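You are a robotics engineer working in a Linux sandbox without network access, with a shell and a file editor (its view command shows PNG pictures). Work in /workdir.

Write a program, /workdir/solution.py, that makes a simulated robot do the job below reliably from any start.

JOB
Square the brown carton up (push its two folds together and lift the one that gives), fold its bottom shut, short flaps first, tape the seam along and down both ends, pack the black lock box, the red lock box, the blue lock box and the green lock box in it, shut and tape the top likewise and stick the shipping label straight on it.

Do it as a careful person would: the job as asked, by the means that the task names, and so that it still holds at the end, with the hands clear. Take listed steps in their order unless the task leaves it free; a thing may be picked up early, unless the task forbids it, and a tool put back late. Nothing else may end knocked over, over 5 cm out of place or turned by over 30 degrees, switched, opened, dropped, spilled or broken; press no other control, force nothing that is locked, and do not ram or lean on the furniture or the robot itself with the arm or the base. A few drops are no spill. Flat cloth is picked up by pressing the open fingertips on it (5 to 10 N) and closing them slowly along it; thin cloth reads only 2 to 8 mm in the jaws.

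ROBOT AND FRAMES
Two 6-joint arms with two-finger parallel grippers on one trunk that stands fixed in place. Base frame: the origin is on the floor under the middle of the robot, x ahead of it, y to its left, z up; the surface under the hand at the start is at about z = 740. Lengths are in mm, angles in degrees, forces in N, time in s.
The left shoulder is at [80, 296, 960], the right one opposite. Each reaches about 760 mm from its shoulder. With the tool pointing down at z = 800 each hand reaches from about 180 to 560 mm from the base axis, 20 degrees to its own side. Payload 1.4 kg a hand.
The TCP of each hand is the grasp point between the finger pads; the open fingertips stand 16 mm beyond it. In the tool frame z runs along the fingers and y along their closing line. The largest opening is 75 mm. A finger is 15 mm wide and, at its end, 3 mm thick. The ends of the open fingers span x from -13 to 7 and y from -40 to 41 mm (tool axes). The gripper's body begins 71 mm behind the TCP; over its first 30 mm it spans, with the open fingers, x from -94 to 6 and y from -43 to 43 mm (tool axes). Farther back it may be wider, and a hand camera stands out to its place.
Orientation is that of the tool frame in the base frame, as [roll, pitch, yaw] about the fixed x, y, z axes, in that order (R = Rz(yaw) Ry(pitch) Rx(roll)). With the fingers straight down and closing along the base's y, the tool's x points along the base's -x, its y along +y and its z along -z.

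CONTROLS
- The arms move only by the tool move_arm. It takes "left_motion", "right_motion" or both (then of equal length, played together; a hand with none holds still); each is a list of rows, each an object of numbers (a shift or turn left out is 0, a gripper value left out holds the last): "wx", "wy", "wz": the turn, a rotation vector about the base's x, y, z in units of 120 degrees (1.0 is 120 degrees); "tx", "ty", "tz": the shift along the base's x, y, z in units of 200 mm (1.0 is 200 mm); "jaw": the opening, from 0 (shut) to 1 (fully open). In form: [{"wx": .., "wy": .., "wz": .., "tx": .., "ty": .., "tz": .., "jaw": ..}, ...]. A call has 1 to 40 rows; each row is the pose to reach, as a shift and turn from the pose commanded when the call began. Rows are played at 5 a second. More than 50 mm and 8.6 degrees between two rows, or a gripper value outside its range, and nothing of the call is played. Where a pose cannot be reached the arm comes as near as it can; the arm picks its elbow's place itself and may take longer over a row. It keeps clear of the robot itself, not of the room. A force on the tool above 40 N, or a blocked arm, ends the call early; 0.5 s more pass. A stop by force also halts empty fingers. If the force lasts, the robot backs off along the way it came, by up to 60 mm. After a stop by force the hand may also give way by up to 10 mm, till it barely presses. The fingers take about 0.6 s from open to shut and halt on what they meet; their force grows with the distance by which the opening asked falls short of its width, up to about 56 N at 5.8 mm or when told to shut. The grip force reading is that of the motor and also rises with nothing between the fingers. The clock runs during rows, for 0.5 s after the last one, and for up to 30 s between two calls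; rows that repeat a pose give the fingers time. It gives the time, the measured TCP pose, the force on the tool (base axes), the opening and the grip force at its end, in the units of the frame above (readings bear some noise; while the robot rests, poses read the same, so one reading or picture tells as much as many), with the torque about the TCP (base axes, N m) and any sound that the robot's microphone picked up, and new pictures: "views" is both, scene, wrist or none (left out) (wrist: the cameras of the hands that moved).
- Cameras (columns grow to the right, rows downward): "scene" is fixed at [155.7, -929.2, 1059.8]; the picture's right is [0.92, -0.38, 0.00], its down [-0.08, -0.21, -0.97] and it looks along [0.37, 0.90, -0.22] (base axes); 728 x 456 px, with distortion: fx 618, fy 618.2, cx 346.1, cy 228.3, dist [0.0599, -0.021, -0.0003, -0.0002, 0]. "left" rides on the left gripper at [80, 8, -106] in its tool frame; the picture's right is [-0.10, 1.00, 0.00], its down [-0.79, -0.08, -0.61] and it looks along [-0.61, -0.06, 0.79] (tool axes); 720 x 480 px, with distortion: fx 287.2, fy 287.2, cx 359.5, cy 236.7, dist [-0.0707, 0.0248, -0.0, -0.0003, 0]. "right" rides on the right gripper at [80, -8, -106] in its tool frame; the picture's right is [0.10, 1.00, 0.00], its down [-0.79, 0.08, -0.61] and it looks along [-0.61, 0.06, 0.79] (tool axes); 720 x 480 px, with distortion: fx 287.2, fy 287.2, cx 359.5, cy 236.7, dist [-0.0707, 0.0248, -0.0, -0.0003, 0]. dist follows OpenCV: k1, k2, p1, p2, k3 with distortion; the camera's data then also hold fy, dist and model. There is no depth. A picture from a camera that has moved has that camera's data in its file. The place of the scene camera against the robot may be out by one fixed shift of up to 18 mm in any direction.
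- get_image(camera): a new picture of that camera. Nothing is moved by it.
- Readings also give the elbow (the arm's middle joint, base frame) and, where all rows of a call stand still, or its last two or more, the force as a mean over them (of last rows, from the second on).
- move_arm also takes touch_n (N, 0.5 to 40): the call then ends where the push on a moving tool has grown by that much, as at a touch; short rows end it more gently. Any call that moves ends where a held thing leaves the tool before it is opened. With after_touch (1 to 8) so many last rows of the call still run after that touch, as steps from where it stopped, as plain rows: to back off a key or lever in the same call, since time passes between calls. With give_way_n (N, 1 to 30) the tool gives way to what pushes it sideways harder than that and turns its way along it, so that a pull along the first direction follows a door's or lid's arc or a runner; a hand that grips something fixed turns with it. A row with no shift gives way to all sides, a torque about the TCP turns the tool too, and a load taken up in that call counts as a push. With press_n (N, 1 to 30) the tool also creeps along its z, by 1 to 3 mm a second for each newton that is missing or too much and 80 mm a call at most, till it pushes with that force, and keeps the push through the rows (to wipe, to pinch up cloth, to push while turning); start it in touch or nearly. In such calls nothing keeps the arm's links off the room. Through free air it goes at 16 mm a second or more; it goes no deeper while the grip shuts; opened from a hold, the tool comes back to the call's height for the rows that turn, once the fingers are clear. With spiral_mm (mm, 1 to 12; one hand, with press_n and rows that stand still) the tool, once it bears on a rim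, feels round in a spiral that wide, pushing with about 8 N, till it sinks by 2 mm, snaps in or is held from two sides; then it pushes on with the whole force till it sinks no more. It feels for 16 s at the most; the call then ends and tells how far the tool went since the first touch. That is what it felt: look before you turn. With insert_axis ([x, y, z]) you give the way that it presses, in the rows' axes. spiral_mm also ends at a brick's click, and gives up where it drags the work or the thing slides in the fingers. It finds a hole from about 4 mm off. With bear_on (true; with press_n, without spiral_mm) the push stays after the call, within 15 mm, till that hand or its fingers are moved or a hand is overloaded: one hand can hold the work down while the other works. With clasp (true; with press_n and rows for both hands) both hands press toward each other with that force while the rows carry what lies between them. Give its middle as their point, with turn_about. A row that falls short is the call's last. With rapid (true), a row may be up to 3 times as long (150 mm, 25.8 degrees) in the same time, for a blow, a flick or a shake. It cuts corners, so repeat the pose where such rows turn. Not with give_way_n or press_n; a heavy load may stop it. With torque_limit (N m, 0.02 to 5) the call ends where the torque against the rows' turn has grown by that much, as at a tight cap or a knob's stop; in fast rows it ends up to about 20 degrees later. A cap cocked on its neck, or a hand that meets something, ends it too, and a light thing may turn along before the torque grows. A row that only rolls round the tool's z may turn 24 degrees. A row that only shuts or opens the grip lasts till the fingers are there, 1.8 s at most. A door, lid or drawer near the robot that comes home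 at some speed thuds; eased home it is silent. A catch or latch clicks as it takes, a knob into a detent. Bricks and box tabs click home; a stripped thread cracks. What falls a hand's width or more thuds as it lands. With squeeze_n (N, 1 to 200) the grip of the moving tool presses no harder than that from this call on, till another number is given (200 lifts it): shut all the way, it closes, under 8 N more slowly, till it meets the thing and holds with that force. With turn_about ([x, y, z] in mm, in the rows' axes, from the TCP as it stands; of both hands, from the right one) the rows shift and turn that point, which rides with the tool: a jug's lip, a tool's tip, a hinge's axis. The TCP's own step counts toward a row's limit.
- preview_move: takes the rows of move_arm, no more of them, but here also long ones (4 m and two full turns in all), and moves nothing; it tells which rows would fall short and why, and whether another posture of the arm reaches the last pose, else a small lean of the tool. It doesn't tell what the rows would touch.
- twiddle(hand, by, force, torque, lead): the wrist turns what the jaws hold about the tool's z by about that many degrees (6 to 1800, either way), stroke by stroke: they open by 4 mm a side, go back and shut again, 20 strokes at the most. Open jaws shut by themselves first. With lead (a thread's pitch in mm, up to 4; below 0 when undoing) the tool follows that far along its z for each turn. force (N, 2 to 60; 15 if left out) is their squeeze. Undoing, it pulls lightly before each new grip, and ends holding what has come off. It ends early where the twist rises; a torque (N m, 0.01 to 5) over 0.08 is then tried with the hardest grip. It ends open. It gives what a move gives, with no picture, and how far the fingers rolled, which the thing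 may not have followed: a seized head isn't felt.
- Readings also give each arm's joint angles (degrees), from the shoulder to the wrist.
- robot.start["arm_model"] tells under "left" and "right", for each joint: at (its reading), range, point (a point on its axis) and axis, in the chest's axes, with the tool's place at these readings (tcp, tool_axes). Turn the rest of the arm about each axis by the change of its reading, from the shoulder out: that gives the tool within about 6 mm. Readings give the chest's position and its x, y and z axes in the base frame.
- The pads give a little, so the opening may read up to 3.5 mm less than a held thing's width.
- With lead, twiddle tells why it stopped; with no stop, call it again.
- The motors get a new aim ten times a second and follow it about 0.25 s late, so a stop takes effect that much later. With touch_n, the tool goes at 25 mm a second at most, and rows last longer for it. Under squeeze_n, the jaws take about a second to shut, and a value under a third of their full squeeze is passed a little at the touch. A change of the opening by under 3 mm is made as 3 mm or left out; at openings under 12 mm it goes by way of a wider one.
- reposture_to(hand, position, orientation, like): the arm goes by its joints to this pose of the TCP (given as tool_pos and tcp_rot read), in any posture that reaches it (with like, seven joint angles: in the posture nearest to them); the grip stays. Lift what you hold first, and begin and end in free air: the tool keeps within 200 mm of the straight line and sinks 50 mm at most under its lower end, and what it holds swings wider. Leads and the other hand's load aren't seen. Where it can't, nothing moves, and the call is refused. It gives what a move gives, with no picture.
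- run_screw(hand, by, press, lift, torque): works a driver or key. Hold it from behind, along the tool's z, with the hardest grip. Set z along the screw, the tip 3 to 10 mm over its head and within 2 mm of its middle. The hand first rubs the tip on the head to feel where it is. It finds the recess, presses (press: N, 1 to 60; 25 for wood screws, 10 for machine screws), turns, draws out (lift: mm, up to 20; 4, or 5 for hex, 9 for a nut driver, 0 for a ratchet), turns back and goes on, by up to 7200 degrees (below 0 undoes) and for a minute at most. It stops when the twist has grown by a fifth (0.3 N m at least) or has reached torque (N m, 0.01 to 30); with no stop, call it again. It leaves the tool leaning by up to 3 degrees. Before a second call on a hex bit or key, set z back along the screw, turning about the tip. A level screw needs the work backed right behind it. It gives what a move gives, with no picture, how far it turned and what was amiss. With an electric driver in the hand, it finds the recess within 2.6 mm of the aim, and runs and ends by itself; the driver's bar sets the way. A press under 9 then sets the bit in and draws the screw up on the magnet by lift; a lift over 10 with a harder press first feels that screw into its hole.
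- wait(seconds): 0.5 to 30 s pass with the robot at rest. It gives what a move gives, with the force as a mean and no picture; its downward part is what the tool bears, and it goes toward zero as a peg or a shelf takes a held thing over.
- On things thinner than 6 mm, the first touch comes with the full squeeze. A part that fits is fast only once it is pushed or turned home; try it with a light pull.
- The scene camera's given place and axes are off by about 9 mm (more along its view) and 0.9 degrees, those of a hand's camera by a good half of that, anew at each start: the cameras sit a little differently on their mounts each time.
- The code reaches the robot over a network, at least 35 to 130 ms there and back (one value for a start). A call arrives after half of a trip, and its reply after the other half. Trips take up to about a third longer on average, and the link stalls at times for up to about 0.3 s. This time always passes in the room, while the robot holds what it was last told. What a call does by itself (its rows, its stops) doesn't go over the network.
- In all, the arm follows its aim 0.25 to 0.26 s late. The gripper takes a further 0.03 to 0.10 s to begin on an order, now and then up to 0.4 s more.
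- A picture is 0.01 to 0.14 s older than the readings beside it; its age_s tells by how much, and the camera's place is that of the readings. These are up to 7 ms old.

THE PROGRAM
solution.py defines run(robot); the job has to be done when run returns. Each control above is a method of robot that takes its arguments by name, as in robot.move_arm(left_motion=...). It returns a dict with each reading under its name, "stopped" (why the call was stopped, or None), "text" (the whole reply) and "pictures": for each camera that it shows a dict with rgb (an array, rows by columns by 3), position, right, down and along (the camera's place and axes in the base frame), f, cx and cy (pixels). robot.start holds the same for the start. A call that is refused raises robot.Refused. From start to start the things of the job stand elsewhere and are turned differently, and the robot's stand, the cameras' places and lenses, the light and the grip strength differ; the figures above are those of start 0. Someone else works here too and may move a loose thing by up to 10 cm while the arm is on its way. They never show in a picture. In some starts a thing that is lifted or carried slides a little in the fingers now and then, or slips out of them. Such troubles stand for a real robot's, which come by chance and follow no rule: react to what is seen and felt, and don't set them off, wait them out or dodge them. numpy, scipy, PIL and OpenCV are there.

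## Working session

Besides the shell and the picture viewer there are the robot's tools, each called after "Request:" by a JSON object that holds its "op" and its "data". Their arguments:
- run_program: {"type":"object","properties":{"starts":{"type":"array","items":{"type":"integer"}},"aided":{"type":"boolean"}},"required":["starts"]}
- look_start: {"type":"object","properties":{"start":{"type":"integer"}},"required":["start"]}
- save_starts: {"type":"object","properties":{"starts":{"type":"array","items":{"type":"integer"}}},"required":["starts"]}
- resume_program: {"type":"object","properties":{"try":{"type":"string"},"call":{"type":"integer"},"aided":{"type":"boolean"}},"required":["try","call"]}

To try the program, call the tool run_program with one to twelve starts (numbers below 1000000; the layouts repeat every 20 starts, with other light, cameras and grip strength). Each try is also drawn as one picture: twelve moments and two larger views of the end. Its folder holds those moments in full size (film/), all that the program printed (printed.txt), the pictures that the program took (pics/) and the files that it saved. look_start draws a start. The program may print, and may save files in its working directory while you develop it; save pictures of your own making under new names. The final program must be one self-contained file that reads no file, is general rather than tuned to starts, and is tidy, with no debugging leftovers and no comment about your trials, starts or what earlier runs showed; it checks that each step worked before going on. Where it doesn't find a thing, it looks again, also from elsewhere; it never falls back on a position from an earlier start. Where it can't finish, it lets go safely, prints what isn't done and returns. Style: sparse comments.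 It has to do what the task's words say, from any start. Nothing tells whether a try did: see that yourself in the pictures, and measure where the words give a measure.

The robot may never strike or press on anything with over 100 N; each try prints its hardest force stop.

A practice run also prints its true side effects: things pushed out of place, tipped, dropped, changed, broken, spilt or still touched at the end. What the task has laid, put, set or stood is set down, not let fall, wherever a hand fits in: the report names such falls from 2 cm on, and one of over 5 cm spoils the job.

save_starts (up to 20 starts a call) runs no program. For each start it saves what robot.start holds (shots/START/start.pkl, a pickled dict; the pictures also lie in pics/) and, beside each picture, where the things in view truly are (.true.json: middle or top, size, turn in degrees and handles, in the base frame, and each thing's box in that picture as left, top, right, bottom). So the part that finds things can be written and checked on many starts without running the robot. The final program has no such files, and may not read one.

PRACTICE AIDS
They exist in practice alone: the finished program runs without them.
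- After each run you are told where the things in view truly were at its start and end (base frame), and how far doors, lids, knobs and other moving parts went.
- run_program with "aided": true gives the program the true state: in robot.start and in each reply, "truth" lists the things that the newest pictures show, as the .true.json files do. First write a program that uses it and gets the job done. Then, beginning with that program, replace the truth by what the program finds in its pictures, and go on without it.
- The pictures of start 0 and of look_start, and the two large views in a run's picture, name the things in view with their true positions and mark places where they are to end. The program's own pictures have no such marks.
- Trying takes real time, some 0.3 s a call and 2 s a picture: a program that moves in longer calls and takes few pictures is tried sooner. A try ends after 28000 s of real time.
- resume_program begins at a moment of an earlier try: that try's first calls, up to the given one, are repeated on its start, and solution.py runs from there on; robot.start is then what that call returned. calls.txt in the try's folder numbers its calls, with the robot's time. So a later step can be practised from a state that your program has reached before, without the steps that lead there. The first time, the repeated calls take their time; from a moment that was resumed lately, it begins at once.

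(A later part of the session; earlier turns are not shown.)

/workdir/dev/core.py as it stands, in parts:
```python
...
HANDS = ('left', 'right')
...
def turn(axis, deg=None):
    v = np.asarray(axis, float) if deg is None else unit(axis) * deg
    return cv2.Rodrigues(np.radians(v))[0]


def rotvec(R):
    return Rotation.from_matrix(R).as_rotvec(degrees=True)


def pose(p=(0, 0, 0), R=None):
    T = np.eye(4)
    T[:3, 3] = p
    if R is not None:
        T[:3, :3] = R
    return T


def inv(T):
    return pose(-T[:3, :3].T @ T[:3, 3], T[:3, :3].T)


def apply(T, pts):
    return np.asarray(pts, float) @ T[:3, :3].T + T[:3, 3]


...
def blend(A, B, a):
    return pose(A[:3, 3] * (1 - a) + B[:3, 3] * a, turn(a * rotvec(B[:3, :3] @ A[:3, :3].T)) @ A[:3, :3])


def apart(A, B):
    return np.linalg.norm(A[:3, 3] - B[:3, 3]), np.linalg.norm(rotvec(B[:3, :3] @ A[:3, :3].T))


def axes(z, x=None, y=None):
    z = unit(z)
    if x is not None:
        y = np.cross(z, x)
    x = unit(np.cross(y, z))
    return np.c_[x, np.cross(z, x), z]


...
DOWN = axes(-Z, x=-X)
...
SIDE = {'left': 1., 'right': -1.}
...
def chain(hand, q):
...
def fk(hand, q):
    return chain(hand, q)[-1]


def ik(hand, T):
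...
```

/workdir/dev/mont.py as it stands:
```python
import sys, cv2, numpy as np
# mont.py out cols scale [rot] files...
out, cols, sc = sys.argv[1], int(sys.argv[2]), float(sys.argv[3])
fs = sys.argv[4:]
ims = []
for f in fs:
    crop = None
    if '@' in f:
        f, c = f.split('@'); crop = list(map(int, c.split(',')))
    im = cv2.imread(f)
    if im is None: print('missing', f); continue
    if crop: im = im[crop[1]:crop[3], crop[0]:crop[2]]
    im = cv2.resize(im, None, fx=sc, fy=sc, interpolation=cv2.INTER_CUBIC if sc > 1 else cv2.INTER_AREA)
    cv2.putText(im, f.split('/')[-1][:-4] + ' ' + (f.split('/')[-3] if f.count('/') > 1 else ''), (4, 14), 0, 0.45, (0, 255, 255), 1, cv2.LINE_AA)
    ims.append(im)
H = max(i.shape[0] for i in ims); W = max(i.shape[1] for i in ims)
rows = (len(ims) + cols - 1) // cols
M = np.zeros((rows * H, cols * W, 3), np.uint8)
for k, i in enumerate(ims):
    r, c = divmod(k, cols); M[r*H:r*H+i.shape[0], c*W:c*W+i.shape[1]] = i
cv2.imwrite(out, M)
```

```bash
cd /workdir; cat > dev/rig0.py <<'EOF'


import pickle, time
np.set_printoptions(precision=1, suppress=True, linewidth=200)


class Rig:
    def __init__(self, robot):
        self.robot = robot
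        self.now = robot.start
        self.aim = {h: self.read(h) for h in HANDS}
        self.log = []

    def read(self, h):
        return pose(self.now[h + '_tool_pos'], Rotation.from_euler('xyz', self.now[h + '_tcp_rot'], degrees=True).as_matrix())

    def force(self, h):
        return np.array(self.now.get(h + '_mean force', self.now[h + '_contact_force']))

    def line(self, h, goals, speed=200., spin=40.):
        out, A = [], self.aim[h]
        for B in goals:
            d, a = apart(A, B)
            n = int(np.ceil(max(d / speed * 5, a / spin * 5, 1e-3)))
            out += [blend(A, B, (i + 1) / n) for i in range(n)]
            A = B
        return out

    def swing(self, h, B):
        q0, q1 = ik(h, self.aim[h])[0], ik(h, B)[0]
        for n in range(1, 200):
            P = [fk(h, q0 + (q1 - q0) * i / n) for i in range(n + 1)]
            if all(np.all(np.array(apart(a, b)) < [45, 8.2]) for a, b in zip(P, P[1:])):
                return P[1:]

    def play(self, paths, jaw={}, hold=0, note='', **opts):
        n = max(len(p) for p in paths.values()) + hold
        paths = {h: list(p) + [p[-1]] * (n - len(p)) for h, p in paths.items()}
        views = opts.pop('views', None)
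        for k in range(0, n, 40):
            args = dict(opts)
            for h, p in paths.items():
                A = self.aim[h]
                rows = []
                for i, T in enumerate(p[k:k + 40]):
                    v = np.r_[rotvec(T[:3, :3] @ A[:3, :3].T) / 120, (T[:3, 3] - A[:3, 3]) / 200]
                    row = dict(zip(('wx', 'wy', 'wz', 'tx', 'ty', 'tz'), map(float, v)))
                    if h in jaw:
                        j = jaw[h] if np.isscalar(jaw[h]) else jaw[h][min(k + i, len(jaw[h]) - 1)]
                        row['jaw'] = float(np.clip(j / 75, 0, 1))
                    rows.append(row)
                args[h + '_motion'] = rows
            if views and k + 40 >= n:
                args['views'] = views
            t = time.time()
            self.now = self.robot.move_arm(**args)
            extra = [k_ + ': ' + str(v) for k_, v in self.now.items() if v and not any(s in k_ for s in (
                'tool_pos', 'tcp_rot', 'force', 'torque', 'width', 'joint', 'elbow', 'chest', 'text', 'time', 'truth', 'pictures'))]
            short = self.now['stopped'] or any('out of reach' in k_ for k_ in self.now)
            s = f"#{self.robot._n} {note} t={self.now['time']} ({time.time() - t:.1f})"
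            for h, p in paths.items():
                self.aim[h] = p[min(k + 39, n - 1)]
                M = self.read(h)
                s += f" | {h[0]} {M[:3, 3]} lag {self.aim[h][:3, 3] - M[:3, 3]} {rotvec(self.aim[h][:3, :3] @ M[:3, :3].T)} F {self.force(h)} w {self.now[h + '_gripper_width']}"
                if short or 'press_n' in opts or 'give_way_n' in opts:
                    self.aim[h] = M
            print(s, *extra)
            self.log.append((self.robot._n, {h: self.aim[h].copy() for h in HANDS},
                             {k_: v for k_, v in self.now.items() if k_ != 'pictures'}))
            pickle.dump(self.log, open('log.pkl', 'wb'))
            if short:
                return False
        return True

    def go(self, speed=200., spin=40., jaw={}, hold=0, note='', left=None, right=None, **opts):
        goals = {h: g if isinstance(g, list) else [g] for h, g in (('left', left), ('right', right)) if g is not None}
        return self.play({h: self.line(h, g, speed, spin) for h, g in goals.items()}, jaw, hold, note, **opts)

    def truth(self):
        return {t['name'].replace('brown carton ', ''): t for t in self.now.get('truth', [])}

    def state(self):
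        T = self.truth()
        c = T.get('brown carton')
        print('    ', c and (c['centre'], c['yaw'], c['tilt']), {k.replace(' flap', ''): t['now'] for k, t in T.items() if 'now' in t})
EOF
cat > dev/build.sh <<'EOF'
#!/bin/bash
cd /workdir/dev; cat core.py rig0.py "$@" > ../solution.py; python3 -m py_compile ../solution.py
EOF
chmod +x dev/build.sh
cat > dev/e_cal.py <<'EOF'


CAM = pose([80, 0, -106], axes([-0.61, 0, 0.79], y=[-0.79, 0, -0.61]))

def run(robot):
    g = Rig(robot)
    rng = np.random.default_rng(1)
    park = {'left': pose([250, 480, 1000], turn(Z, 40) @ turn(Y, -20) @ DOWN), 'right': pose([250, -480, 1000], turn(Z, -40) @ turn(Y, -20) @ DOWN)}
    for h in HANDS:
        o = 'left' if h == 'right' else 'right'
        g.play({o: g.swing(o, park[o])})
        n = 0
        while n < 32:
            p = rng.uniform([280, -250, 860], [560, 300, 1050])
            R = turn(Z, rng.uniform(-100, 100)) @ turn(X, rng.uniform(-40, 40)) @ turn(Y, -rng.uniform(-10, 80)) @ DOWN
            T = pose(p, R)
            q, m = ik(h, T)
            if m < 5: continue
            C = T @ CAM
            d = C[:3, 2] * .9 - C[:3, 1] * .35
            if d[2] > -0.25: continue
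            hit = C[:3, 3] + d * (760 - C[2, 3]) / d[2]
            if np.linalg.norm(hit[:2] - [480, 170]) > 190: continue
            P = g.swing(h, T)
            if len(P) > 16: continue
            pts = np.array([apply(A, [[0, 0, 16], [-94, 60, -71], [-94, -60, -71], [100, 0, -106], [-44, 0, -200]]) for A in P]).reshape(-1, 3)
            if pts[:, 2].min() < 850 or pts[:, 0].max() > 620 or pts[:, 0].min() < 190 or np.abs(pts[:, 1]).max() > 330 and n > 0: continue
            g.play({h: P}, hold=1, views='wrist')
            n += 1
EOF
dev/build.sh e_cal.py
```

```text
(no output)
```

Request:
{"op": "run_program", "data": {"starts": [1], "aided": true}}

```text
start 1: the simulator could not run this start; take another
```

```bash
cd /workdir; ls runs; ls runs/*start1* ; cat runs/*start1*/printed.txt | tail -20 | cut -c1-300
```

```text
002_start0
003_start1
log.pkl
pics
printed.txt
solution.py
#16  t=39.3 (2.5) | l [402.1 229.  932.7] lag [-0.5 -0.   0.2] [ 0.7  0.5 -0.4] F [-7.5  6.4 -1.9] w 74.9
#17  t=42.1 (2.5) | l [336.6 106.9 911.1] lag [-0.4 -0.5 -0.6] [ 0.1  1.  -0.3] F [-8.   6.  -2.2] w 74.9
#18  t=44.5 (2.4) | l [388.5 231.6 920.1] lag [-0.1  2.9  3.4] [-0.1 -1.   0.9] F [ 4.4 -2.1  1.8] w 74.9
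#19  t=46.1 (1.8) | l [348.9 103.  958.2] lag [-2.2 -1.8  2. ] [-0.9 -0.6 -0.1] F [ 4.2 -1.4  1.8] w 74.9
#20  t=48.7 (2.4) | l [454.8  -5.  876.7] lag [-1.4 -0.8 -4.8] [ 1.3  0.5 -0.5] F [-6.2  7.9 -1.4] w 74.9
#21  t=50.5 (2.2) | l [373.7  83.4 903.6] lag [-3.3  0.4  4.3] [-0.5 -0.   0.5] F [ 2.2 -2.4 -0.8] w 74.9
#22  t=53.0 (2.3) | l [381.6 213.8 921.4] lag [-0.5  3.2  4.1] [-0.1 -1.1  0.1] F [ 3.4 -4.5  0.2] w 74.9
#23  t=55.4 (2.6) | l [409.8 189.6 986.2] lag [-0.6 -0.2 -1.6] [-0.1  1.  -0.3] F [-6.   1.8 -2.5] w 74.9
#24  t=57.2 (2.2) | l [420.7  71.2 954.6] lag [-1.2 -0.4  6.9] [-0.7 -1.   0.1] F [ 2.3 -1.9  0.9] w 74.9
#25  t=61.1 (3.4) | l [339.3  31.6 921.8] lag [-0.8 -1.2 -1.1] [ 0.6 -0.2  0. ] F [-2.1  7.  -2.5] w 74.9
#26  t=63.9 (2.9) | l [364.3 203.6 968.7] lag [-1.   0.2  1.5] [-0.7 -0.7 -0.3] F [ 3.1 -1.4  0.9] w 74.9
#27  t=66.5 (2.7) | l [482.4 173.9 899.5] lag [-1.5  1.4 -5.2] [-0.1  1.   0.1] F [-5.7  0.1 -1.6] w 74.9
#28  t=69.9 (3.6) | l [344.2 196.5 876.7] lag [ 2.1 -1.   4. ] [ 0.1 -1.4 -0. ] F [ 5.2 -1.1 -2.6] w 74.9
#29  t=72.8 (2.3) | l [438.6  79.2 893.9] lag [-2.4 -4.4 -2.9] [-0.5  0.9 -0.4] F [-12.5   4.1  -2.2] w 74.9
#30  t=75.2 (2.4) | l [291.4 103.4 998.3] lag [ 0.4 -3.1  1.6] [-0.5 -0.8  0.3] F [ 2.8 -3.4  1.9] w 74.9
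#31  t=77.4 (1.9) | l [503.8 133.  894.8] lag [-1.5 -0.9 -1.2] [-0.3  0.6 -0.2] F [-7.2  3.2 -0.7] w 74.9
#32  t=81.4 (3.3) | l [ 356.6  109.3 1008.4] lag [ 0.9 -0.2  3.1] [-0.5 -0.9  0.4] F [ 4.3 -1.8  2.8] w 74.9
#33  t=84.0 (2.6) | l [420.3 242.4 962.4] lag [ 1.2  1.6 -4.6] [0.5 0.1 0.2] F [ 0.8 -1.2  4.3] w 74.9
#34  t=87.9 (3.8) | l [350.9 151.7 904. ] lag [-0.4 -0.4 -1.3] [-0.2  0.6  0.5] F [-5.1  1.8 -1.4] w 74.9
#35  t=90.3 (2.2) | l [262.  453.1 997.2] lag [-12.   26.9   2.8] [5.9 1.5 6.1] F [10.2 -7.9  0.5] w 74.2
```

```bash
cd /workdir; python3 - <<'EOF'
s=open('dev/rig0.py').read()
s=s.replace("import pickle, time\n","import pickle, time, signal\n\n\ndef _dog(*a):\n    raise RuntimeError('watchdog')\n\n\ntry:\n    signal.signal(signal.SIGVTALRM, _dog)\n    signal.setitimer(signal.ITIMER_VIRTUAL, 240)\nexcept ValueError:\n    import threading, os\n    def _watch():\n        while time.process_time() < 240:\n            time.sleep(5)\n        print('watchdog', flush=True)\n        os._exit(3)\n    threading.Thread(target=_watch, daemon=True).start()\n")
open('dev/rig0.py','w').write(s)
EOF
ls runs/003_start1/pics | head -8; P=runs/003_start1/pics; python3 dev/mont.py v/m.png 4 0.5 $(ls $P/*left.png | sed -n 2,21p)
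```

```text
000_left.json
000_left.png
000_right.json
000_right.png
000_scene.json
000_scene.png
002_left.json
002_left.png
```

View /workdir/v/m.png

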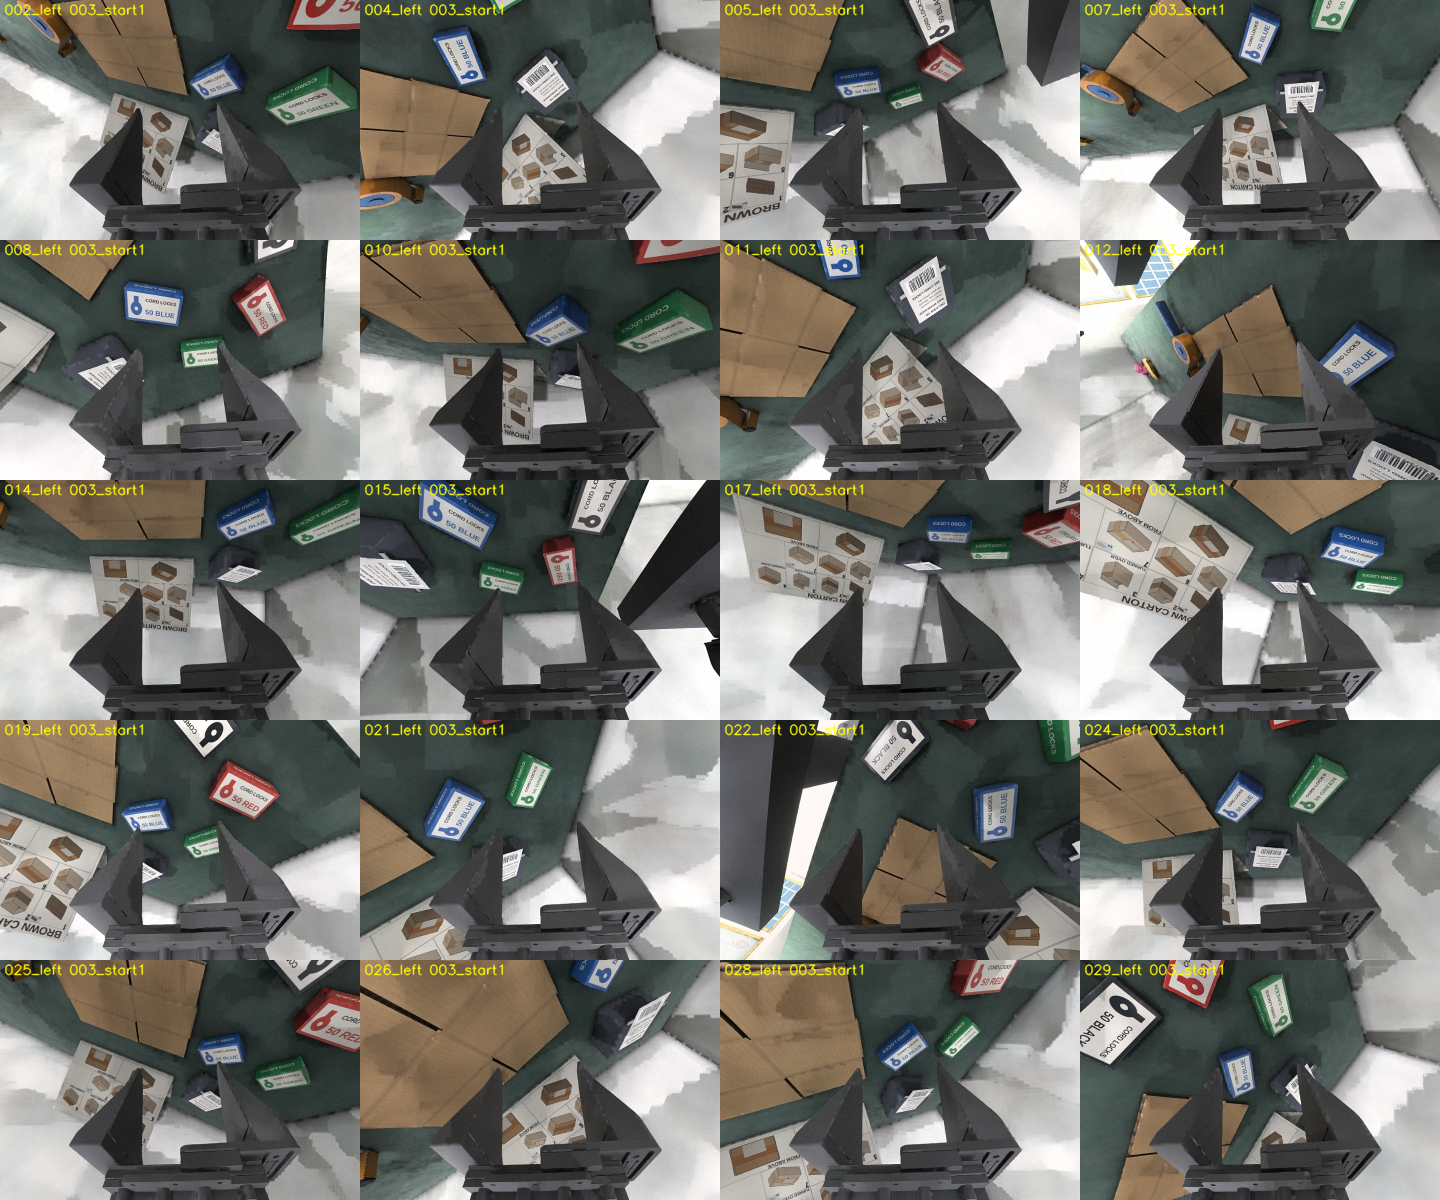

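```bash
cd /workdir; cat > dev/sfm.py <<'EOF'
import sys; sys.path.insert(0,'/workdir/dev')
from core import *
import pickle, json, glob, time
from scipy.sparse import lil_matrix
np.set_printoptions(precision=2, suppress=True, linewidth=200)

def load(f):
    c = json.load(open(f[:-4]+'.json')); c['rgb'] = cv2.imread(f)[..., ::-1]
    U, _, Vt = np.linalg.svd(np.c_[c['right'], c['down'], c['along']])
    c['T'] = pose(c['position'], U@Vt); c['K'] = np.array([[c['f'], 0, c['cx']], [0, c['fy'], c['cy']], [0, 0, 1]]); c['dist'] = np.array(c['dist'], float)
    return c

def project(c, T, P):
    Q = (P-T[:3, 3])@T[:3, :3]; x = Q[..., :2]/np.maximum(Q[..., 2:], 1); r2 = (x**2).sum(-1, keepdims=True); k = c['dist']
    u = x*(1+k[0]*r2+k[1]*r2**2)*[c['f'], c['fy']]+[c['cx'], c['cy']]
    u[(r2[..., 0] > 3.2) | (Q[..., 2] < 10)] = -1e4
    return u

def fmask(c):
    m = np.full((480, 720), 255, np.uint8)
    cv2.fillPoly(m, [np.array([[272, 198], [292, 198], [298, 365], [432, 365], [432, 190], [458, 190], [530, 290], [622, 365], [560, 480], [160, 480], [100, 375], [180, 295]])], 0)
    return m

if __name__ == '__main__':
    run = sys.argv[1]; hand = sys.argv[2]
    log = pickle.load(open(run+'/log.pkl', 'rb'))
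    cams = [load(f) for f in sorted(glob.glob(run+f'/pics/*_{hand}.png'))[1:]]
    for c in cams:
        best = min(log, key=lambda l: np.linalg.norm(apply(fk(hand, np.delete(l[2][hand+'_joint angles'], 2)), [80, 8*SIDE[hand], -106])-c['position']))
        c['rep'] = best[2]; c['aim'] = best[1][hand]
        c['tool'] = pose(best[2][hand+'_tool_pos'], Rotation.from_euler('xyz', best[2][hand+'_tcp_rot'], degrees=True).as_matrix())
    print(inv(cams[0]['tool'])@cams[0]['T'], inv(cams[5]['tool'])@cams[5]['T'])
    sift = cv2.SIFT_create(1500, contrastThreshold=0.02)
    gx, gy = np.meshgrid(np.arange(150, 1000, .8), np.arange(500, -550, -.8)); G = np.dstack([gx, gy, gx*0+776])
    for c in cams:
        u = project(c, c['T'], G).astype(np.float32)
        g = cv2.remap(cv2.cvtColor(c['rgb'], cv2.COLOR_RGB2GRAY), u[..., 0], u[..., 1], cv2.INTER_CUBIC)
        m = cv2.erode(cv2.remap(fmask(c), u[..., 0], u[..., 1], cv2.INTER_NEAREST), np.ones((9, 9)))
        kp, d = sift.detectAndCompute(g, m)
        pt = np.array([k.pt for k in kp]); P = np.c_[150+pt[:, 0]*.8, 500-pt[:, 1]*.8, np.full(len(pt), 776)]
        Q = apply(inv(c['T']), P); c['x'] = Q[:, :2]/Q[:, 2:]; c['d'] = d; c['P'] = P
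    bf = cv2.BFMatcher(); par = {}
    def find(a):
        while par.setdefault(a, a) != a: a = par[a]
        return a
    for i, a in enumerate(cams):
        for j, b in enumerate(cams[:i]):
            M = [m for m, n in bf.knnMatch(a['d'], b['d'], 2) if m.distance < .7*n.distance]
            M = [m for m in M if np.linalg.norm(a['P'][m.queryIdx]-b['P'][m.trainIdx]) < 150]
            if len(M) < 15: continue
            xa = a['x'][[m.queryIdx for m in M]]; xb = b['x'][[m.trainIdx for m in M]]
            E, inl = cv2.findEssentialMat(xa, xb, np.eye(3), cv2.RANSAC, .999, 1/287)
            for m, ok in zip(M, inl.ravel()):
                if ok: par[find((i, m.queryIdx))] = find((j, m.trainIdx))
    tr = {}
    for k in list(par): tr.setdefault(find(k), []).append(k)
    tr = [t for t in tr.values() if len(t) >= 3 and len({a for a, _ in t}) == len(t)]
    print(len(tr), 'tracks')
    ci = np.array([a for t in tr for a, _ in t]); pi = np.array([n for n, t in enumerate(tr) for _ in t]); x = np.array([cams[a]['x'][b] for t in tr for a, b in t])
    print(np.bincount(ci))
    P = np.array([np.mean([cams[a]['P'][b] for a, b in t], 0) for t in tr])
    R = np.array([c['T'][:3, :3] for c in cams]); p = np.array([c['T'][:3, 3] for c in cams]); R0 = R.copy(); p0 = p.copy(); N = len(cams)
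    for it in range(40):
        D = P[pi]-p[ci]; Q = np.einsum('nij,ni->nj', R[ci], D); r = (Q[:, :2]/Q[:, 2:]-x)*287
        s = max(.5, 20*.75**it); w = 1/(1+(r**2).sum(1)/s**2)/.25
        Jq = np.zeros((len(x), 2, 3)); Jq[:, 0, 0] = Jq[:, 1, 1] = 1/Q[:, 2]; Jq[:, :, 2] = -Q[:, :2]/Q[:, 2:]**2; Jq *= 287
        Jp = Jq@R[ci].transpose(0, 2, 1); Jc = np.concatenate([np.cross(Jp, D[:, None, :])*np.pi/180, -Jp], 2)
        U = np.zeros((N, 6, 6)); np.add.at(U, ci, w[:, None, None]*Jc.transpose(0, 2, 1)@Jc)
        V = np.zeros((len(P), 3, 3)); np.add.at(V, pi, w[:, None, None]*Jp.transpose(0, 2, 1)@Jp); V += np.eye(3)*1e-3
        W = np.zeros((N, 6, len(P), 3)); W[ci, :, pi, :] = w[:, None, None]*Jc.transpose(0, 2, 1)@Jp
        gc = np.zeros((N, 6)); np.add.at(gc, ci, np.einsum('nij,ni->nj', Jc, w[:, None]*r)); gp = np.zeros((len(P), 3)); np.add.at(gp, pi, np.einsum('nij,ni->nj', Jp, w[:, None]*r))
        pr = np.array([1/9]*3+[1/100]*3); U += np.diag(pr); gc += pr*np.c_[[rotvec(a@b.T) for a, b in zip(R, R0)], p-p0]
        Vi = np.linalg.inv(V); W = W.reshape(6*N, len(P), 3); WV = np.einsum('apj,pjk->apk', W, Vi)
        from scipy.linalg import block_diag
        S = block_diag(*U)-WV.reshape(6*N, -1)@W.reshape(6*N, -1).T
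        dc = -np.linalg.solve(S, gc.ravel()-WV.reshape(6*N, -1)@gp.ravel())
        P = P-np.einsum('pjk,pk->pj', Vi, gp+np.einsum('apj,a->pj', W, dc)); dc = dc.reshape(N, 6)
        R = np.array([turn(d[:3])@a for d, a in zip(dc, R)]); p = p+dc[:, 3:]
    print('median res', np.median(np.linalg.norm(r, axis=1)), (np.linalg.norm(r, axis=1) < 1.5).mean())
    sd = np.sqrt(np.diag(np.linalg.inv(block_diag(*U)))).reshape(N, 6)
    for c, a, b, s in zip(cams, R, p, sd):
        c['true'] = pose(b, a); c['sd'] = s; Tt = c['true']@inv(c['T'])@c['tool']
        print(ik(hand, c['tool'])[0].round(0), ik(hand, Tt)[0]-ik(hand, c['tool'])[0], Tt[:3, 3]-c['tool'][:3, 3], s[3:].max().round(1))
    pickle.dump(([{k: v for k, v in c.items() if k not in ('rgb', 'd')} for c in cams], P), open(run+f'/sfm_{hand}.pkl', 'wb'))
EOF
time timeout 300 python3 dev/sfm.py runs/003_start1 left
```

```text
[[  -0.1    -0.79   -0.61   78.59]
 [   1.     -0.08   -0.06    6.77]
 [  -0.     -0.61    0.79 -106.46]
 [   0.      0.      0.      1.  ]] [[  -0.1    -0.79   -0.61   78.8 ]
 [   1.     -0.08   -0.06    7.15]
 [   0.     -0.61    0.79 -106.41]
 [   0.      0.      0.      1.  ]]
895 tracks
[128 218 115 147 156  93 160  74 167 202  94 122 179 121  90 193 221 139 207 143 221  66  88 183  88 172  19 195 114 293 206 209]
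median res 0.18389755675845557 0.941944847605225
[  5.   0. 125.  27.  63.  10.] [-1.49  4.07 -4.61  5.3  -1.6   0.57] [ 3.3   3.7  -0.64] 0.3
[ 15.  30.  68.  61. 101. -39.] [-0.18  4.1  -7.07  3.19 -0.92  2.46] [11.6  -5.79  1.33] 0.3
[ 46.  24.  89.  81. 118.  92.] [ 0.48 -3.68  5.25 -3.94  2.66  2.17] [ 0.43  6.96 -0.88] 0.5
[ 10.  17.  82.  61.  80. -14.] [-0.2   4.3  -6.47  4.67 -0.55  2.11] [ 6.39 -2.96  1.7 ] 0.4
[13. 28. 82. 69. 93. 67.] [ 0.42  2.54 -4.01  1.8   1.38  2.76] [11.   -2.17  0.03] 0.4
[ 18.   4. 132.  10.  86.  13.] [-2.2   2.   -1.49  1.39 -2.85  1.2 ] [ 2.08  3.75 -4.58] 0.5
[ 25.  40.  53.  66. 106. -22.] [ 0.44  2.59 -4.74  1.94 -0.77  2.86] [  4.  -10.5  -0.1] 0.3
[ 13.  44.  71.  74.  53. -15.] [ 1.1   4.24 -6.8   6.86  2.73  2.14] [-2.78 -1.11  0.27] 0.5
[ 46.   2. 112.  32. 115.  40.] [-0.59 -2.77  3.4  -1.79 -2.52  1.99] [-8.18  2.18 -1.53] 0.4
[ 25.  11. 106.  69. 106. 107.] [-0.77 -0.36  0.38 -1.76  2.32  0.91] [10.45  7.64  0.39] 0.2
[ 63.  20.  96.  55. 140.  91.] [ 1.48 -5.35  8.06 -7.17  0.55  0.85] [-10.78   2.5    0.01] 0.6
[ 43.  39.  65.  56. 125.  85.] [ 1.88 -1.83  4.1  -4.16 -0.04  2.8 ] [ -8.75 -15.25  -1.57] 0.4
[ 13.  -1. 121.  46.  88.  41.] [-1.97  1.8  -1.8   1.29 -0.33  0.29] [ 5.85  7.65 -0.32] 0.3
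[ 25.  29.  84.  71. 125.  25.] [-0.58 -1.2   1.42 -4.41  1.55  0.27] [12.32  2.28  0.19] 0.4
[ 36.  36.  76.  80.  85. -27.] [ 0.26 -1.07  1.96  0.4   2.91  2.78] [-5.52 10.24  1.68] 0.4
[ 11.   8. 109.  44.  89.   3.] [-1.14  2.52 -2.96  1.72 -0.9   1.16] [ 7.1   1.94 -0.56] 0.3
[ 27.  -1. 114.  39.  86.  45.] [-1.29  0.11 -0.26  1.84 -1.74  1.62] [-3.47  3.92 -0.02] 0.3
[ 47.  61.  40.  71. 122.  15.] [ 1.73 -4.32  9.47 -6.51  0.71  3.3 ] [-12.2   -8.89  -6.03] 0.5
[ 41.  39.  71.  77. 116.  50.] [ 1.23 -2.97  5.29 -4.14  1.97  2.6 ] [-4.03 -1.24 -2.68] 0.2
[ 32.  16. 106.  51. 120. -21.] [-1.52 -1.76  2.2  -3.61  0.03 -0.57] [5.42 7.11 0.11] 0.4
[ 21.  23.  75.  81.  84. -70.] [-0.47  2.8  -4.71  3.73  1.61  1.57] [4.1  6.29 4.14] 0.3
[ 44.  14. 104.  32. 108. -58.] [-0.7  -1.69  1.65  0.06 -2.15  2.05] [-6.75  4.57 -1.74] 0.4
[ 59.  25.  94.  60. 142.  80.] [ 1.17 -5.57  8.84 -8.79  1.06 -0.13] [-7.23  2.44 -1.36] 0.4
[ 17.  -8. 117.  41.  84. -16.] [-2.67  2.09 -2.25  2.42 -2.81  0.3 ] [ 2.37  6.06 -0.88] 0.3
[ 11.  41.  67.  72.  60. -81.] [  0.98   7.15 -11.97   9.02   1.96   2.26] [ 3.66 -2.9  -2.04] 0.2
[17. 30. 94. 67. 89. 17.] [-0.51  1.21 -1.61  1.13  2.53  2.08] [ 5.3   7.32 -0.72] 0.3
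[ 24.  51.  52.  80.  62. -46.] [ 1.01  4.25 -6.81  5.94  2.04  2.81] [-5.71 -0.99 -2.37] 0.8
[ 56.  10.  94.  71. 118.  -9.] [-0.28 -5.16  5.33 -2.12  0.77  1.15] [-7.13 15.33  2.27] 0.6
[ 25.  47.  58.  69.  89. -69.] [ 0.81  3.56 -6.05  4.03  1.17  2.95] [ 0.67 -4.94 -0.84] 0.2
[ 37.  10.  87.  70. 111.  60.] [-0.36 -1.85  1.83 -1.27 -0.13  1.49] [-0.93  2.3   2.35] 0.3
[ 23.  11. 101.  48. 116. -19.] [-1.48  0.1  -0.49 -1.92 -1.49  0.22] [9.55 1.96 1.02] 0.3
[21. 28. 88. 79. 93. 88.] [ 0.51  0.74 -1.21  0.47  3.28  2.89] [ 6.88  4.56 -1.97] 0.2
real	0m18.844s
user	0m24.561s
sys	0m0.928s
```

```bash
cd /workdir; cat > dev/fit1.py <<'EOF'
import sys; sys.path.insert(0,'/workdir/dev')
from core import *
import pickle
np.set_printoptions(precision=2, suppress=True, linewidth=220)
run, hand = sys.argv[1:3]
cams, P = pickle.load(open(run+f'/sfm_{hand}.pkl','rb'))
s=SIDE[hand]
AX=[(0,-s*Z),(1,Y),(2,Y),(3,Y),(4,s*Z),(5,-s*X)]
def jac(q):
    C=chain(hand,q)
    return np.array([C[i][:3,:3]@a for i,a in AX]), np.array([C[i][:3,3] for i,a in AX]), C
def tau(q):
    A,O,C=jac(q)
    ms=[(1,[0,0,132],1.47),(2,[122,0,50],.98),(3,[50,0,20],.47),(4,[20,0,0],.4),(5,[90,0,0],.5),(6,[80,0,-106],.08)]
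    t=np.zeros(6)
    for l,c,m in ms:
        p=apply(C[l],c)
        for j in range(min(l,5)+1): t[j]+=A[j]@np.cross(p-O[j],[0,0,-9.81*m])/1000
    return t
Q=np.array([ik(hand,c['tool'])[0] for c in cams]); QA=np.array([ik(hand,c['aim'])[0] for c in cams])
E=[]; Js=[]
for c,q in zip(cams,Q):
    D=c['true']@inv(c['T']); p=c['tool'][:3,3]
    E.append(np.r_[rotvec(D[:3,:3]), apply(D,p)-p])
E=np.array(E); print('rms',np.sqrt((E**2).mean(0)))
def tw(a,o,p): return np.r_[a,np.cross(a,p-o)*np.pi/180]
def cols(n,kinds):
    q=Q[n]; A,O,C=jac(q); p=C[-1][:3,3]; J=np.array([tw(A[j],O[j],p) for j in range(6)]); t=tau(q); o={}
    for k,a in enumerate(np.eye(3)):
        o['G r%d'%k]=tw(a,np.array([60,300*s,960]),p); o['G t%d'%k]=np.r_[0,0,0,a]
    o['G s']=np.r_[0,0,0,(cams[n]['T'][:3,3]-[400,100,900])/100]
    Tc=cams[n]['T']
    for k in range(3):
        o['C r%d'%k]=tw(C[-1][:3,k],Tc[:3,3],p); o['C t%d'%k]=np.r_[0,0,0,C[-1][:3,k]]
    for j in range(6):
        if 'off' in kinds and 0<j<5: o['off%d'%j]=J[j]
        if 'gain' in kinds: o['gain%d'%j]=J[j]*(q[j]-Q[:,j].mean())/57.3
        if 'tau' in kinds and j: o['tau%d'%j]=J[j]*t[j]
        if 'sgn' in kinds and j: o['sgn%d'%j]=J[j]*np.tanh(t[j]/.03)
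        if 'dir' in kinds: o['dir%d'%j]=J[j]*np.sign(q[j]-Q[n-1][j])
        if 'sin' in kinds:
            o['sin%d'%j]=J[j]*np.sin(np.radians(q[j])); o['cos%d'%j]=J[j]*np.cos(np.radians(q[j]))
        if 'sin2' in kinds:
            o['2sin%d'%j]=J[j]*np.sin(2*np.radians(q[j])); o['2cos%d'%j]=J[j]*np.cos(2*np.radians(q[j]))
        if 'geo' in kinds and j<5:
            for k in range(3):
                o['geo r%d%d'%(j,k)]=tw(C[j][:3,k],O[j+1],p); o['geo t%d%d'%(j,k)]=np.r_[0,0,0,C[j][:3,k]]
    return o
if __name__=='__main__':
  print(np.c_[Q.round(),E])
  for kinds in (['off'],['off','tau'],['off','gain'],['off','dir'],['off','sgn'],['off','geo'],['off','sin'],['off','tau','dir','sgn'],['off','sin','sin2'],['off','tau','gain','geo','dir']):
    Cs=[cols(n,kinds) for n in range(len(Q))]; names=list(Cs[0]); M=np.array([np.array(list(c.values())).T for c in Cs])
    w=np.array([4,4,4,1,1,1.]); A=(M*w[None,:,None]).reshape(-1,len(names)); b=(E*w).ravel()
    x=np.linalg.solve(A.T@A+np.eye(len(names))*.01,A.T@b); r=E-M@x
    print(kinds,len(names),np.sqrt((r**2).mean(0))); print('    ',{k:round(float(v),2) for k,v in zip(names,x) if not k.startswith('geo')})
EOF
python3 dev/fit1.py runs/003_start1 left
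```

```text
rms [2.44 2.71 1.53 6.99 6.4  2.  ]
[[  5.     0.   125.    27.    63.    10.    -1.24   5.14   1.25   3.3    3.7   -0.64]
 [ 15.    30.    68.    61.   101.   -39.    -1.72   0.21   2.11  11.6   -5.79   1.33]
 [ 46.    24.    89.    81.   118.    92.    -0.41  -4.53   0.81   0.43   6.96  -0.88]
 [ 10.    17.    82.    61.    80.   -14.    -0.64   3.04   2.     6.39  -2.96   1.7 ]
 [ 13.    28.    82.    69.    93.    67.     1.34  -0.19   2.35  11.    -2.17   0.03]
 [ 18.     4.   132.    10.    86.    13.    -2.32   2.83   1.69   2.08   3.75  -4.58]
 [ 25.    40.    53.    66.   106.   -22.    -1.95  -0.19   1.86   4.   -10.5   -0.1 ]
 [ 13.    44.    71.    74.    53.   -15.     4.25   4.67   0.05  -2.78  -1.11   0.27]
 [ 46.     2.   112.    32.   115.    40.    -3.57   0.87   0.67  -8.18   2.18  -1.53]
 [ 25.    11.   106.    69.   106.   107.     1.34  -2.82   1.43  10.45   7.64   0.39]
 [ 63.    20.    96.    55.   140.    91.    -4.4   -2.64  -0.84 -10.78   2.5    0.01]
 [ 43.    39.    65.    56.   125.    85.    -3.05  -1.92   0.25  -8.75 -15.25  -1.57]
 [ 13.    -1.   121.    46.    88.    41.    -0.12   1.36   2.17   5.85   7.65  -0.32]
 [ 25.    29.    84.    71.   125.    25.    -0.41  -4.6    0.72  12.32   2.28   0.19]
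 [ 36.    36.    76.    80.    85.   -27.     3.64  -0.81   1.84  -5.52  10.24   1.68]
 [ 11.     8.   109.    44.    89.     3.    -0.96   1.5    1.97   7.1    1.94  -0.56]
 [ 27.    -1.   114.    39.    86.    45.    -1.22   2.65   1.94  -3.47   3.92  -0.02]
 [ 47.    61.    40.    71.   122.    15.    -2.14  -2.31   1.14 -12.2   -8.89  -6.03]
 [ 41.    39.    71.    77.   116.    50.    -0.33  -3.71   0.85  -4.03  -1.24  -2.68]
 [ 32.    16.   106.    51.   120.   -21.    -1.41  -2.52   1.03   5.42   7.11   0.11]
 [ 21.    23.    75.    81.    84.   -70.     2.18   1.29   2.06   4.1    6.29   4.14]
 [ 44.    14.   104.    32.   108.   -58.    -2.46   1.55   1.3   -6.75   4.57  -1.74]
 [ 59.    25.    94.    60.   142.    80.    -4.16  -3.64  -1.17  -7.23   2.44  -1.36]
 [ 17.    -8.   117.    41.    84.   -16.    -1.91   2.9    1.56   2.37   6.06  -0.88]
 [ 11.    41.    67.    72.    60.   -81.     3.01   4.81   0.92   3.66  -2.9   -2.04]
 [ 17.    30.    94.    67.    89.    17.     2.97  -0.14   2.06   5.3    7.32  -0.72]
 [ 24.    51.    52.    80.    62.   -46.     3.94   3.36   1.31  -5.71  -0.99  -2.37]
 [ 56.    10.    94.    71.   118.    -9.    -1.71  -1.95   1.37  -7.13  15.33   2.27]
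 [ 25.    47.    58.    69.    89.   -69.     1.5    1.03   2.23   0.67  -4.94  -0.84]
 [ 37.    10.    87.    70.   111.    60.    -1.46  -1.19   1.68  -0.93   2.3    2.35]
 [ 23.    11.   101.    48.   116.   -19.    -2.27  -1.69   1.14   9.55   1.96   1.02]
 [ 21.    28.    88.    79.    93.    88.     3.59  -1.6    1.39   6.88   4.56  -1.97]]
['off'] 17 [0.24 0.32 0.18 0.7  0.96 0.71]
     {'G r0': 0.62, 'G t0': 22.49, 'G r1': 0.21, 'G t1': 33.7, 'G r2': -6.09, 'G t2': 1.0, 'G s': 3.19, 'C r0': 0.3, 'C t0': 0.88, 'C r1': 0.15, 'C t1': -16.06, 'C r2': -8.3, 'C t2': 2.06, 'off1': -0.33, 'off2': 0.46, 'off3': 0.42, 'off4': 1.26}
['off', 'tau'] 22 [0.1  0.11 0.15 0.58 0.8  0.42]
     {'G r0': 0.24, 'G t0': 23.01, 'G r1': -0.55, 'G t1': 33.82, 'G r2': -6.19, 'G t2': 2.93, 'G s': 3.36, 'C r0': 0.2, 'C t0': 1.25, 'C r1': 0.11, 'C t1': -16.32, 'C r2': -8.4, 'C t2': 5.56, 'off1': -0.08, 'tau1': 0.05, 'off2': 0.74, 'tau2': -0.06, 'off3': 0.41, 'tau3': 1.04, 'off4': 1.31, 'tau4': 1.78, 'tau5': 0.33}
['off', 'gain'] 23 [0.12 0.17 0.15 0.56 0.84 0.45]
     {'G r0': 0.26, 'G t0': 23.58, 'G r1': -0.5, 'G t1': 33.05, 'G r2': -6.15, 'G t2': -1.81, 'G s': 3.94, 'C r0': 0.25, 'C t0': 0.31, 'C r1': -0.01, 'C t1': -16.26, 'C r2': -8.36, 'C t2': 5.02, 'gain0': -0.23, 'off1': -0.05, 'gain1': -0.01, 'off2': 0.11, 'gain2': -0.58, 'off3': 1.33, 'gain3': -1.43, 'off4': 1.2, 'gain4': -0.89, 'gain5': -0.03}
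['off', 'dir'] 23 [0.19 0.25 0.12 0.56 0.57 0.59]
     {'G r0': 0.59, 'G t0': 21.48, 'G r1': 0.1, 'G t1': 34.36, 'G r2': -6.13, 'G t2': -0.01, 'G s': 3.3, 'C r0': 0.25, 'C t0': 0.86, 'C r1': 0.09, 'C t1': -16.08, 'C r2': -8.33, 'C t2': 3.0, 'dir0': -0.16, 'off1': -0.01, 'dir1': 0.0, 'off2': -0.25, 'dir2': -0.0, 'off3': 0.96, 'dir3': -0.2, 'off4': 1.21, 'dir4': -0.13, 'dir5': -0.06}
['off', 'sgn'] 22 [0.15 0.15 0.16 0.61 0.88 0.61]
     {'G r0': 0.46, 'G t0': 22.46, 'G r1': -0.15, 'G t1': 34.28, 'G r2': -6.19, 'G t2': 4.04, 'G s': 3.29, 'C r0': 0.22, 'C t0': 1.24, 'C r1': 0.15, 'C t1': -16.29, 'C r2': -8.41, 'C t2': 4.26, 'off1': 0.07, 'sgn1': 0.07, 'off2': 0.28, 'sgn2': 0.28, 'off3': 0.1, 'sgn3': 0.31, 'off4': 1.24, 'sgn4': 0.19, 'sgn5': 0.0}
['off', 'geo'] 47 [0.25 0.3  0.17 0.61 0.73 0.39]
     {'G r0': 0.63, 'G t0': 22.63, 'G r1': 0.18, 'G t1': 34.1, 'G r2': -3.13, 'G t2': -0.97, 'G s': 3.02, 'C r0': 0.31, 'C t0': 0.35, 'C r1': 0.2, 'C t1': -2.57, 'C r2': -2.02, 'C t2': 1.44, 'off1': 0.02, 'off2': -0.09, 'off3': 0.39, 'off4': 0.5}
['off', 'sin'] 29 [0.12 0.16 0.14 0.53 0.84 0.39]
     {'G r0': 0.26, 'G t0': 23.37, 'G r1': -0.49, 'G t1': 33.38, 'G r2': -5.85, 'G t2': -1.17, 'G s': 3.85, 'C r0': 0.26, 'C t0': 0.43, 'C r1': -0.01, 'C t1': -16.22, 'C r2': -8.33, 'C t2': 5.07, 'sin0': -0.04, 'cos0': 0.39, 'off1': 0.57, 'sin1': -0.21, 'cos1': -0.5, 'off2': 0.04, 'sin2': 0.03, 'cos2': 0.5, 'off3': 0.35, 'sin3': 0.06, 'cos3': 1.82, 'off4': 1.06, 'sin4': 0.31, 'cos4': 0.91, 'sin5': -0.01, 'cos5': 0.1}
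['off', 'tau', 'dir', 'sgn'] 33 [0.08 0.07 0.08 0.35 0.4  0.34]
     {'G r0': 0.28, 'G t0': 22.5, 'G r1': -0.45, 'G t1': 34.32, 'G r2': -6.23, 'G t2': 2.65, 'G s': 3.55, 'C r0': 0.17, 'C t0': 1.05, 'C r1': 0.09, 'C t1': -16.46, 'C r2': -8.43, 'C t2': 5.4, 'dir0': -0.14, 'off1': -0.02, 'tau1': 0.05, 'sgn1': -0.02, 'dir1': -0.04, 'off2': 0.11, 'tau2': -0.0, 'sgn2': 0.11, 'dir2': 0.01, 'off3': 0.5, 'tau3': 0.61, 'sgn3': 0.13, 'dir3': -0.05, 'off4': 1.28, 'tau4': 1.45, 'sgn4': 0.0, 'dir4': -0.07, 'tau5': -2.13, 'sgn5': 0.09, 'dir5': -0.05}
['off', 'sin', 'sin2'] 41 [0.11 0.15 0.14 0.53 0.84 0.4 ]
     {'G r0': 0.26, 'G t0': 23.4, 'G r1': -0.48, 'G t1': 33.39, 'G r2': -4.01, 'G t2': -1.29, 'G s': 3.87, 'C r0': 0.26, 'C t0': 0.4, 'C r1': -0.01, 'C t1': -16.16, 'C r2': -8.31, 'C t2': 5.0, 'sin0': 0.29, 'cos0': 3.26, '2sin0': -0.4, '2cos0': -0.93, 'off1': 0.46, 'sin1': 0.21, 'cos1': -0.52, '2sin1': -0.19, '2cos1': 0.13, 'off2': 1.46, 'sin2': -1.98, 'cos2': 0.42, '2sin2': 0.06, '2cos2': -0.6, 'off3': 1.16, 'sin3': -1.16, 'cos3': 1.5, '2sin3': 0.29, '2cos3': -0.36, 'off4': 0.52, 'sin4': 1.03, 'cos4': 0.4, '2sin4': 0.3, '2cos4': 0.16, 'sin5': -0.05, 'cos5': 0.16, '2sin5': 0.04, '2cos5': -0.04}
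['off', 'tau', 'gain', 'geo', 'dir'] 64 [0.08 0.07 0.05 0.32 0.33 0.27]
     {'G r0': 0.18, 'G t0': 21.85, 'G r1': -0.43, 'G t1': 34.89, 'G r2': -3.14, 'G t2': 2.55, 'G s': 3.09, 'C r0': 0.24, 'C t0': 0.61, 'C r1': -0.02, 'C t1': -2.76, 'C r2': -2.01, 'C t2': 2.79, 'gain0': 0.1, 'dir0': -0.15, 'off1': 0.44, 'gain1': 0.94, 'tau1': -0.06, 'dir1': -0.04, 'off2': 0.22, 'gain2': 0.19, 'tau2': -0.03, 'dir2': 0.01, 'off3': 0.29, 'gain3': 0.38, 'tau3': 1.25, 'dir3': -0.08, 'off4': 0.42, 'gain4': -1.1, 'tau4': -0.66, 'dir4': -0.06, 'gain5': 0.01, 'tau5': 1.13, 'dir5': -0.03}
```

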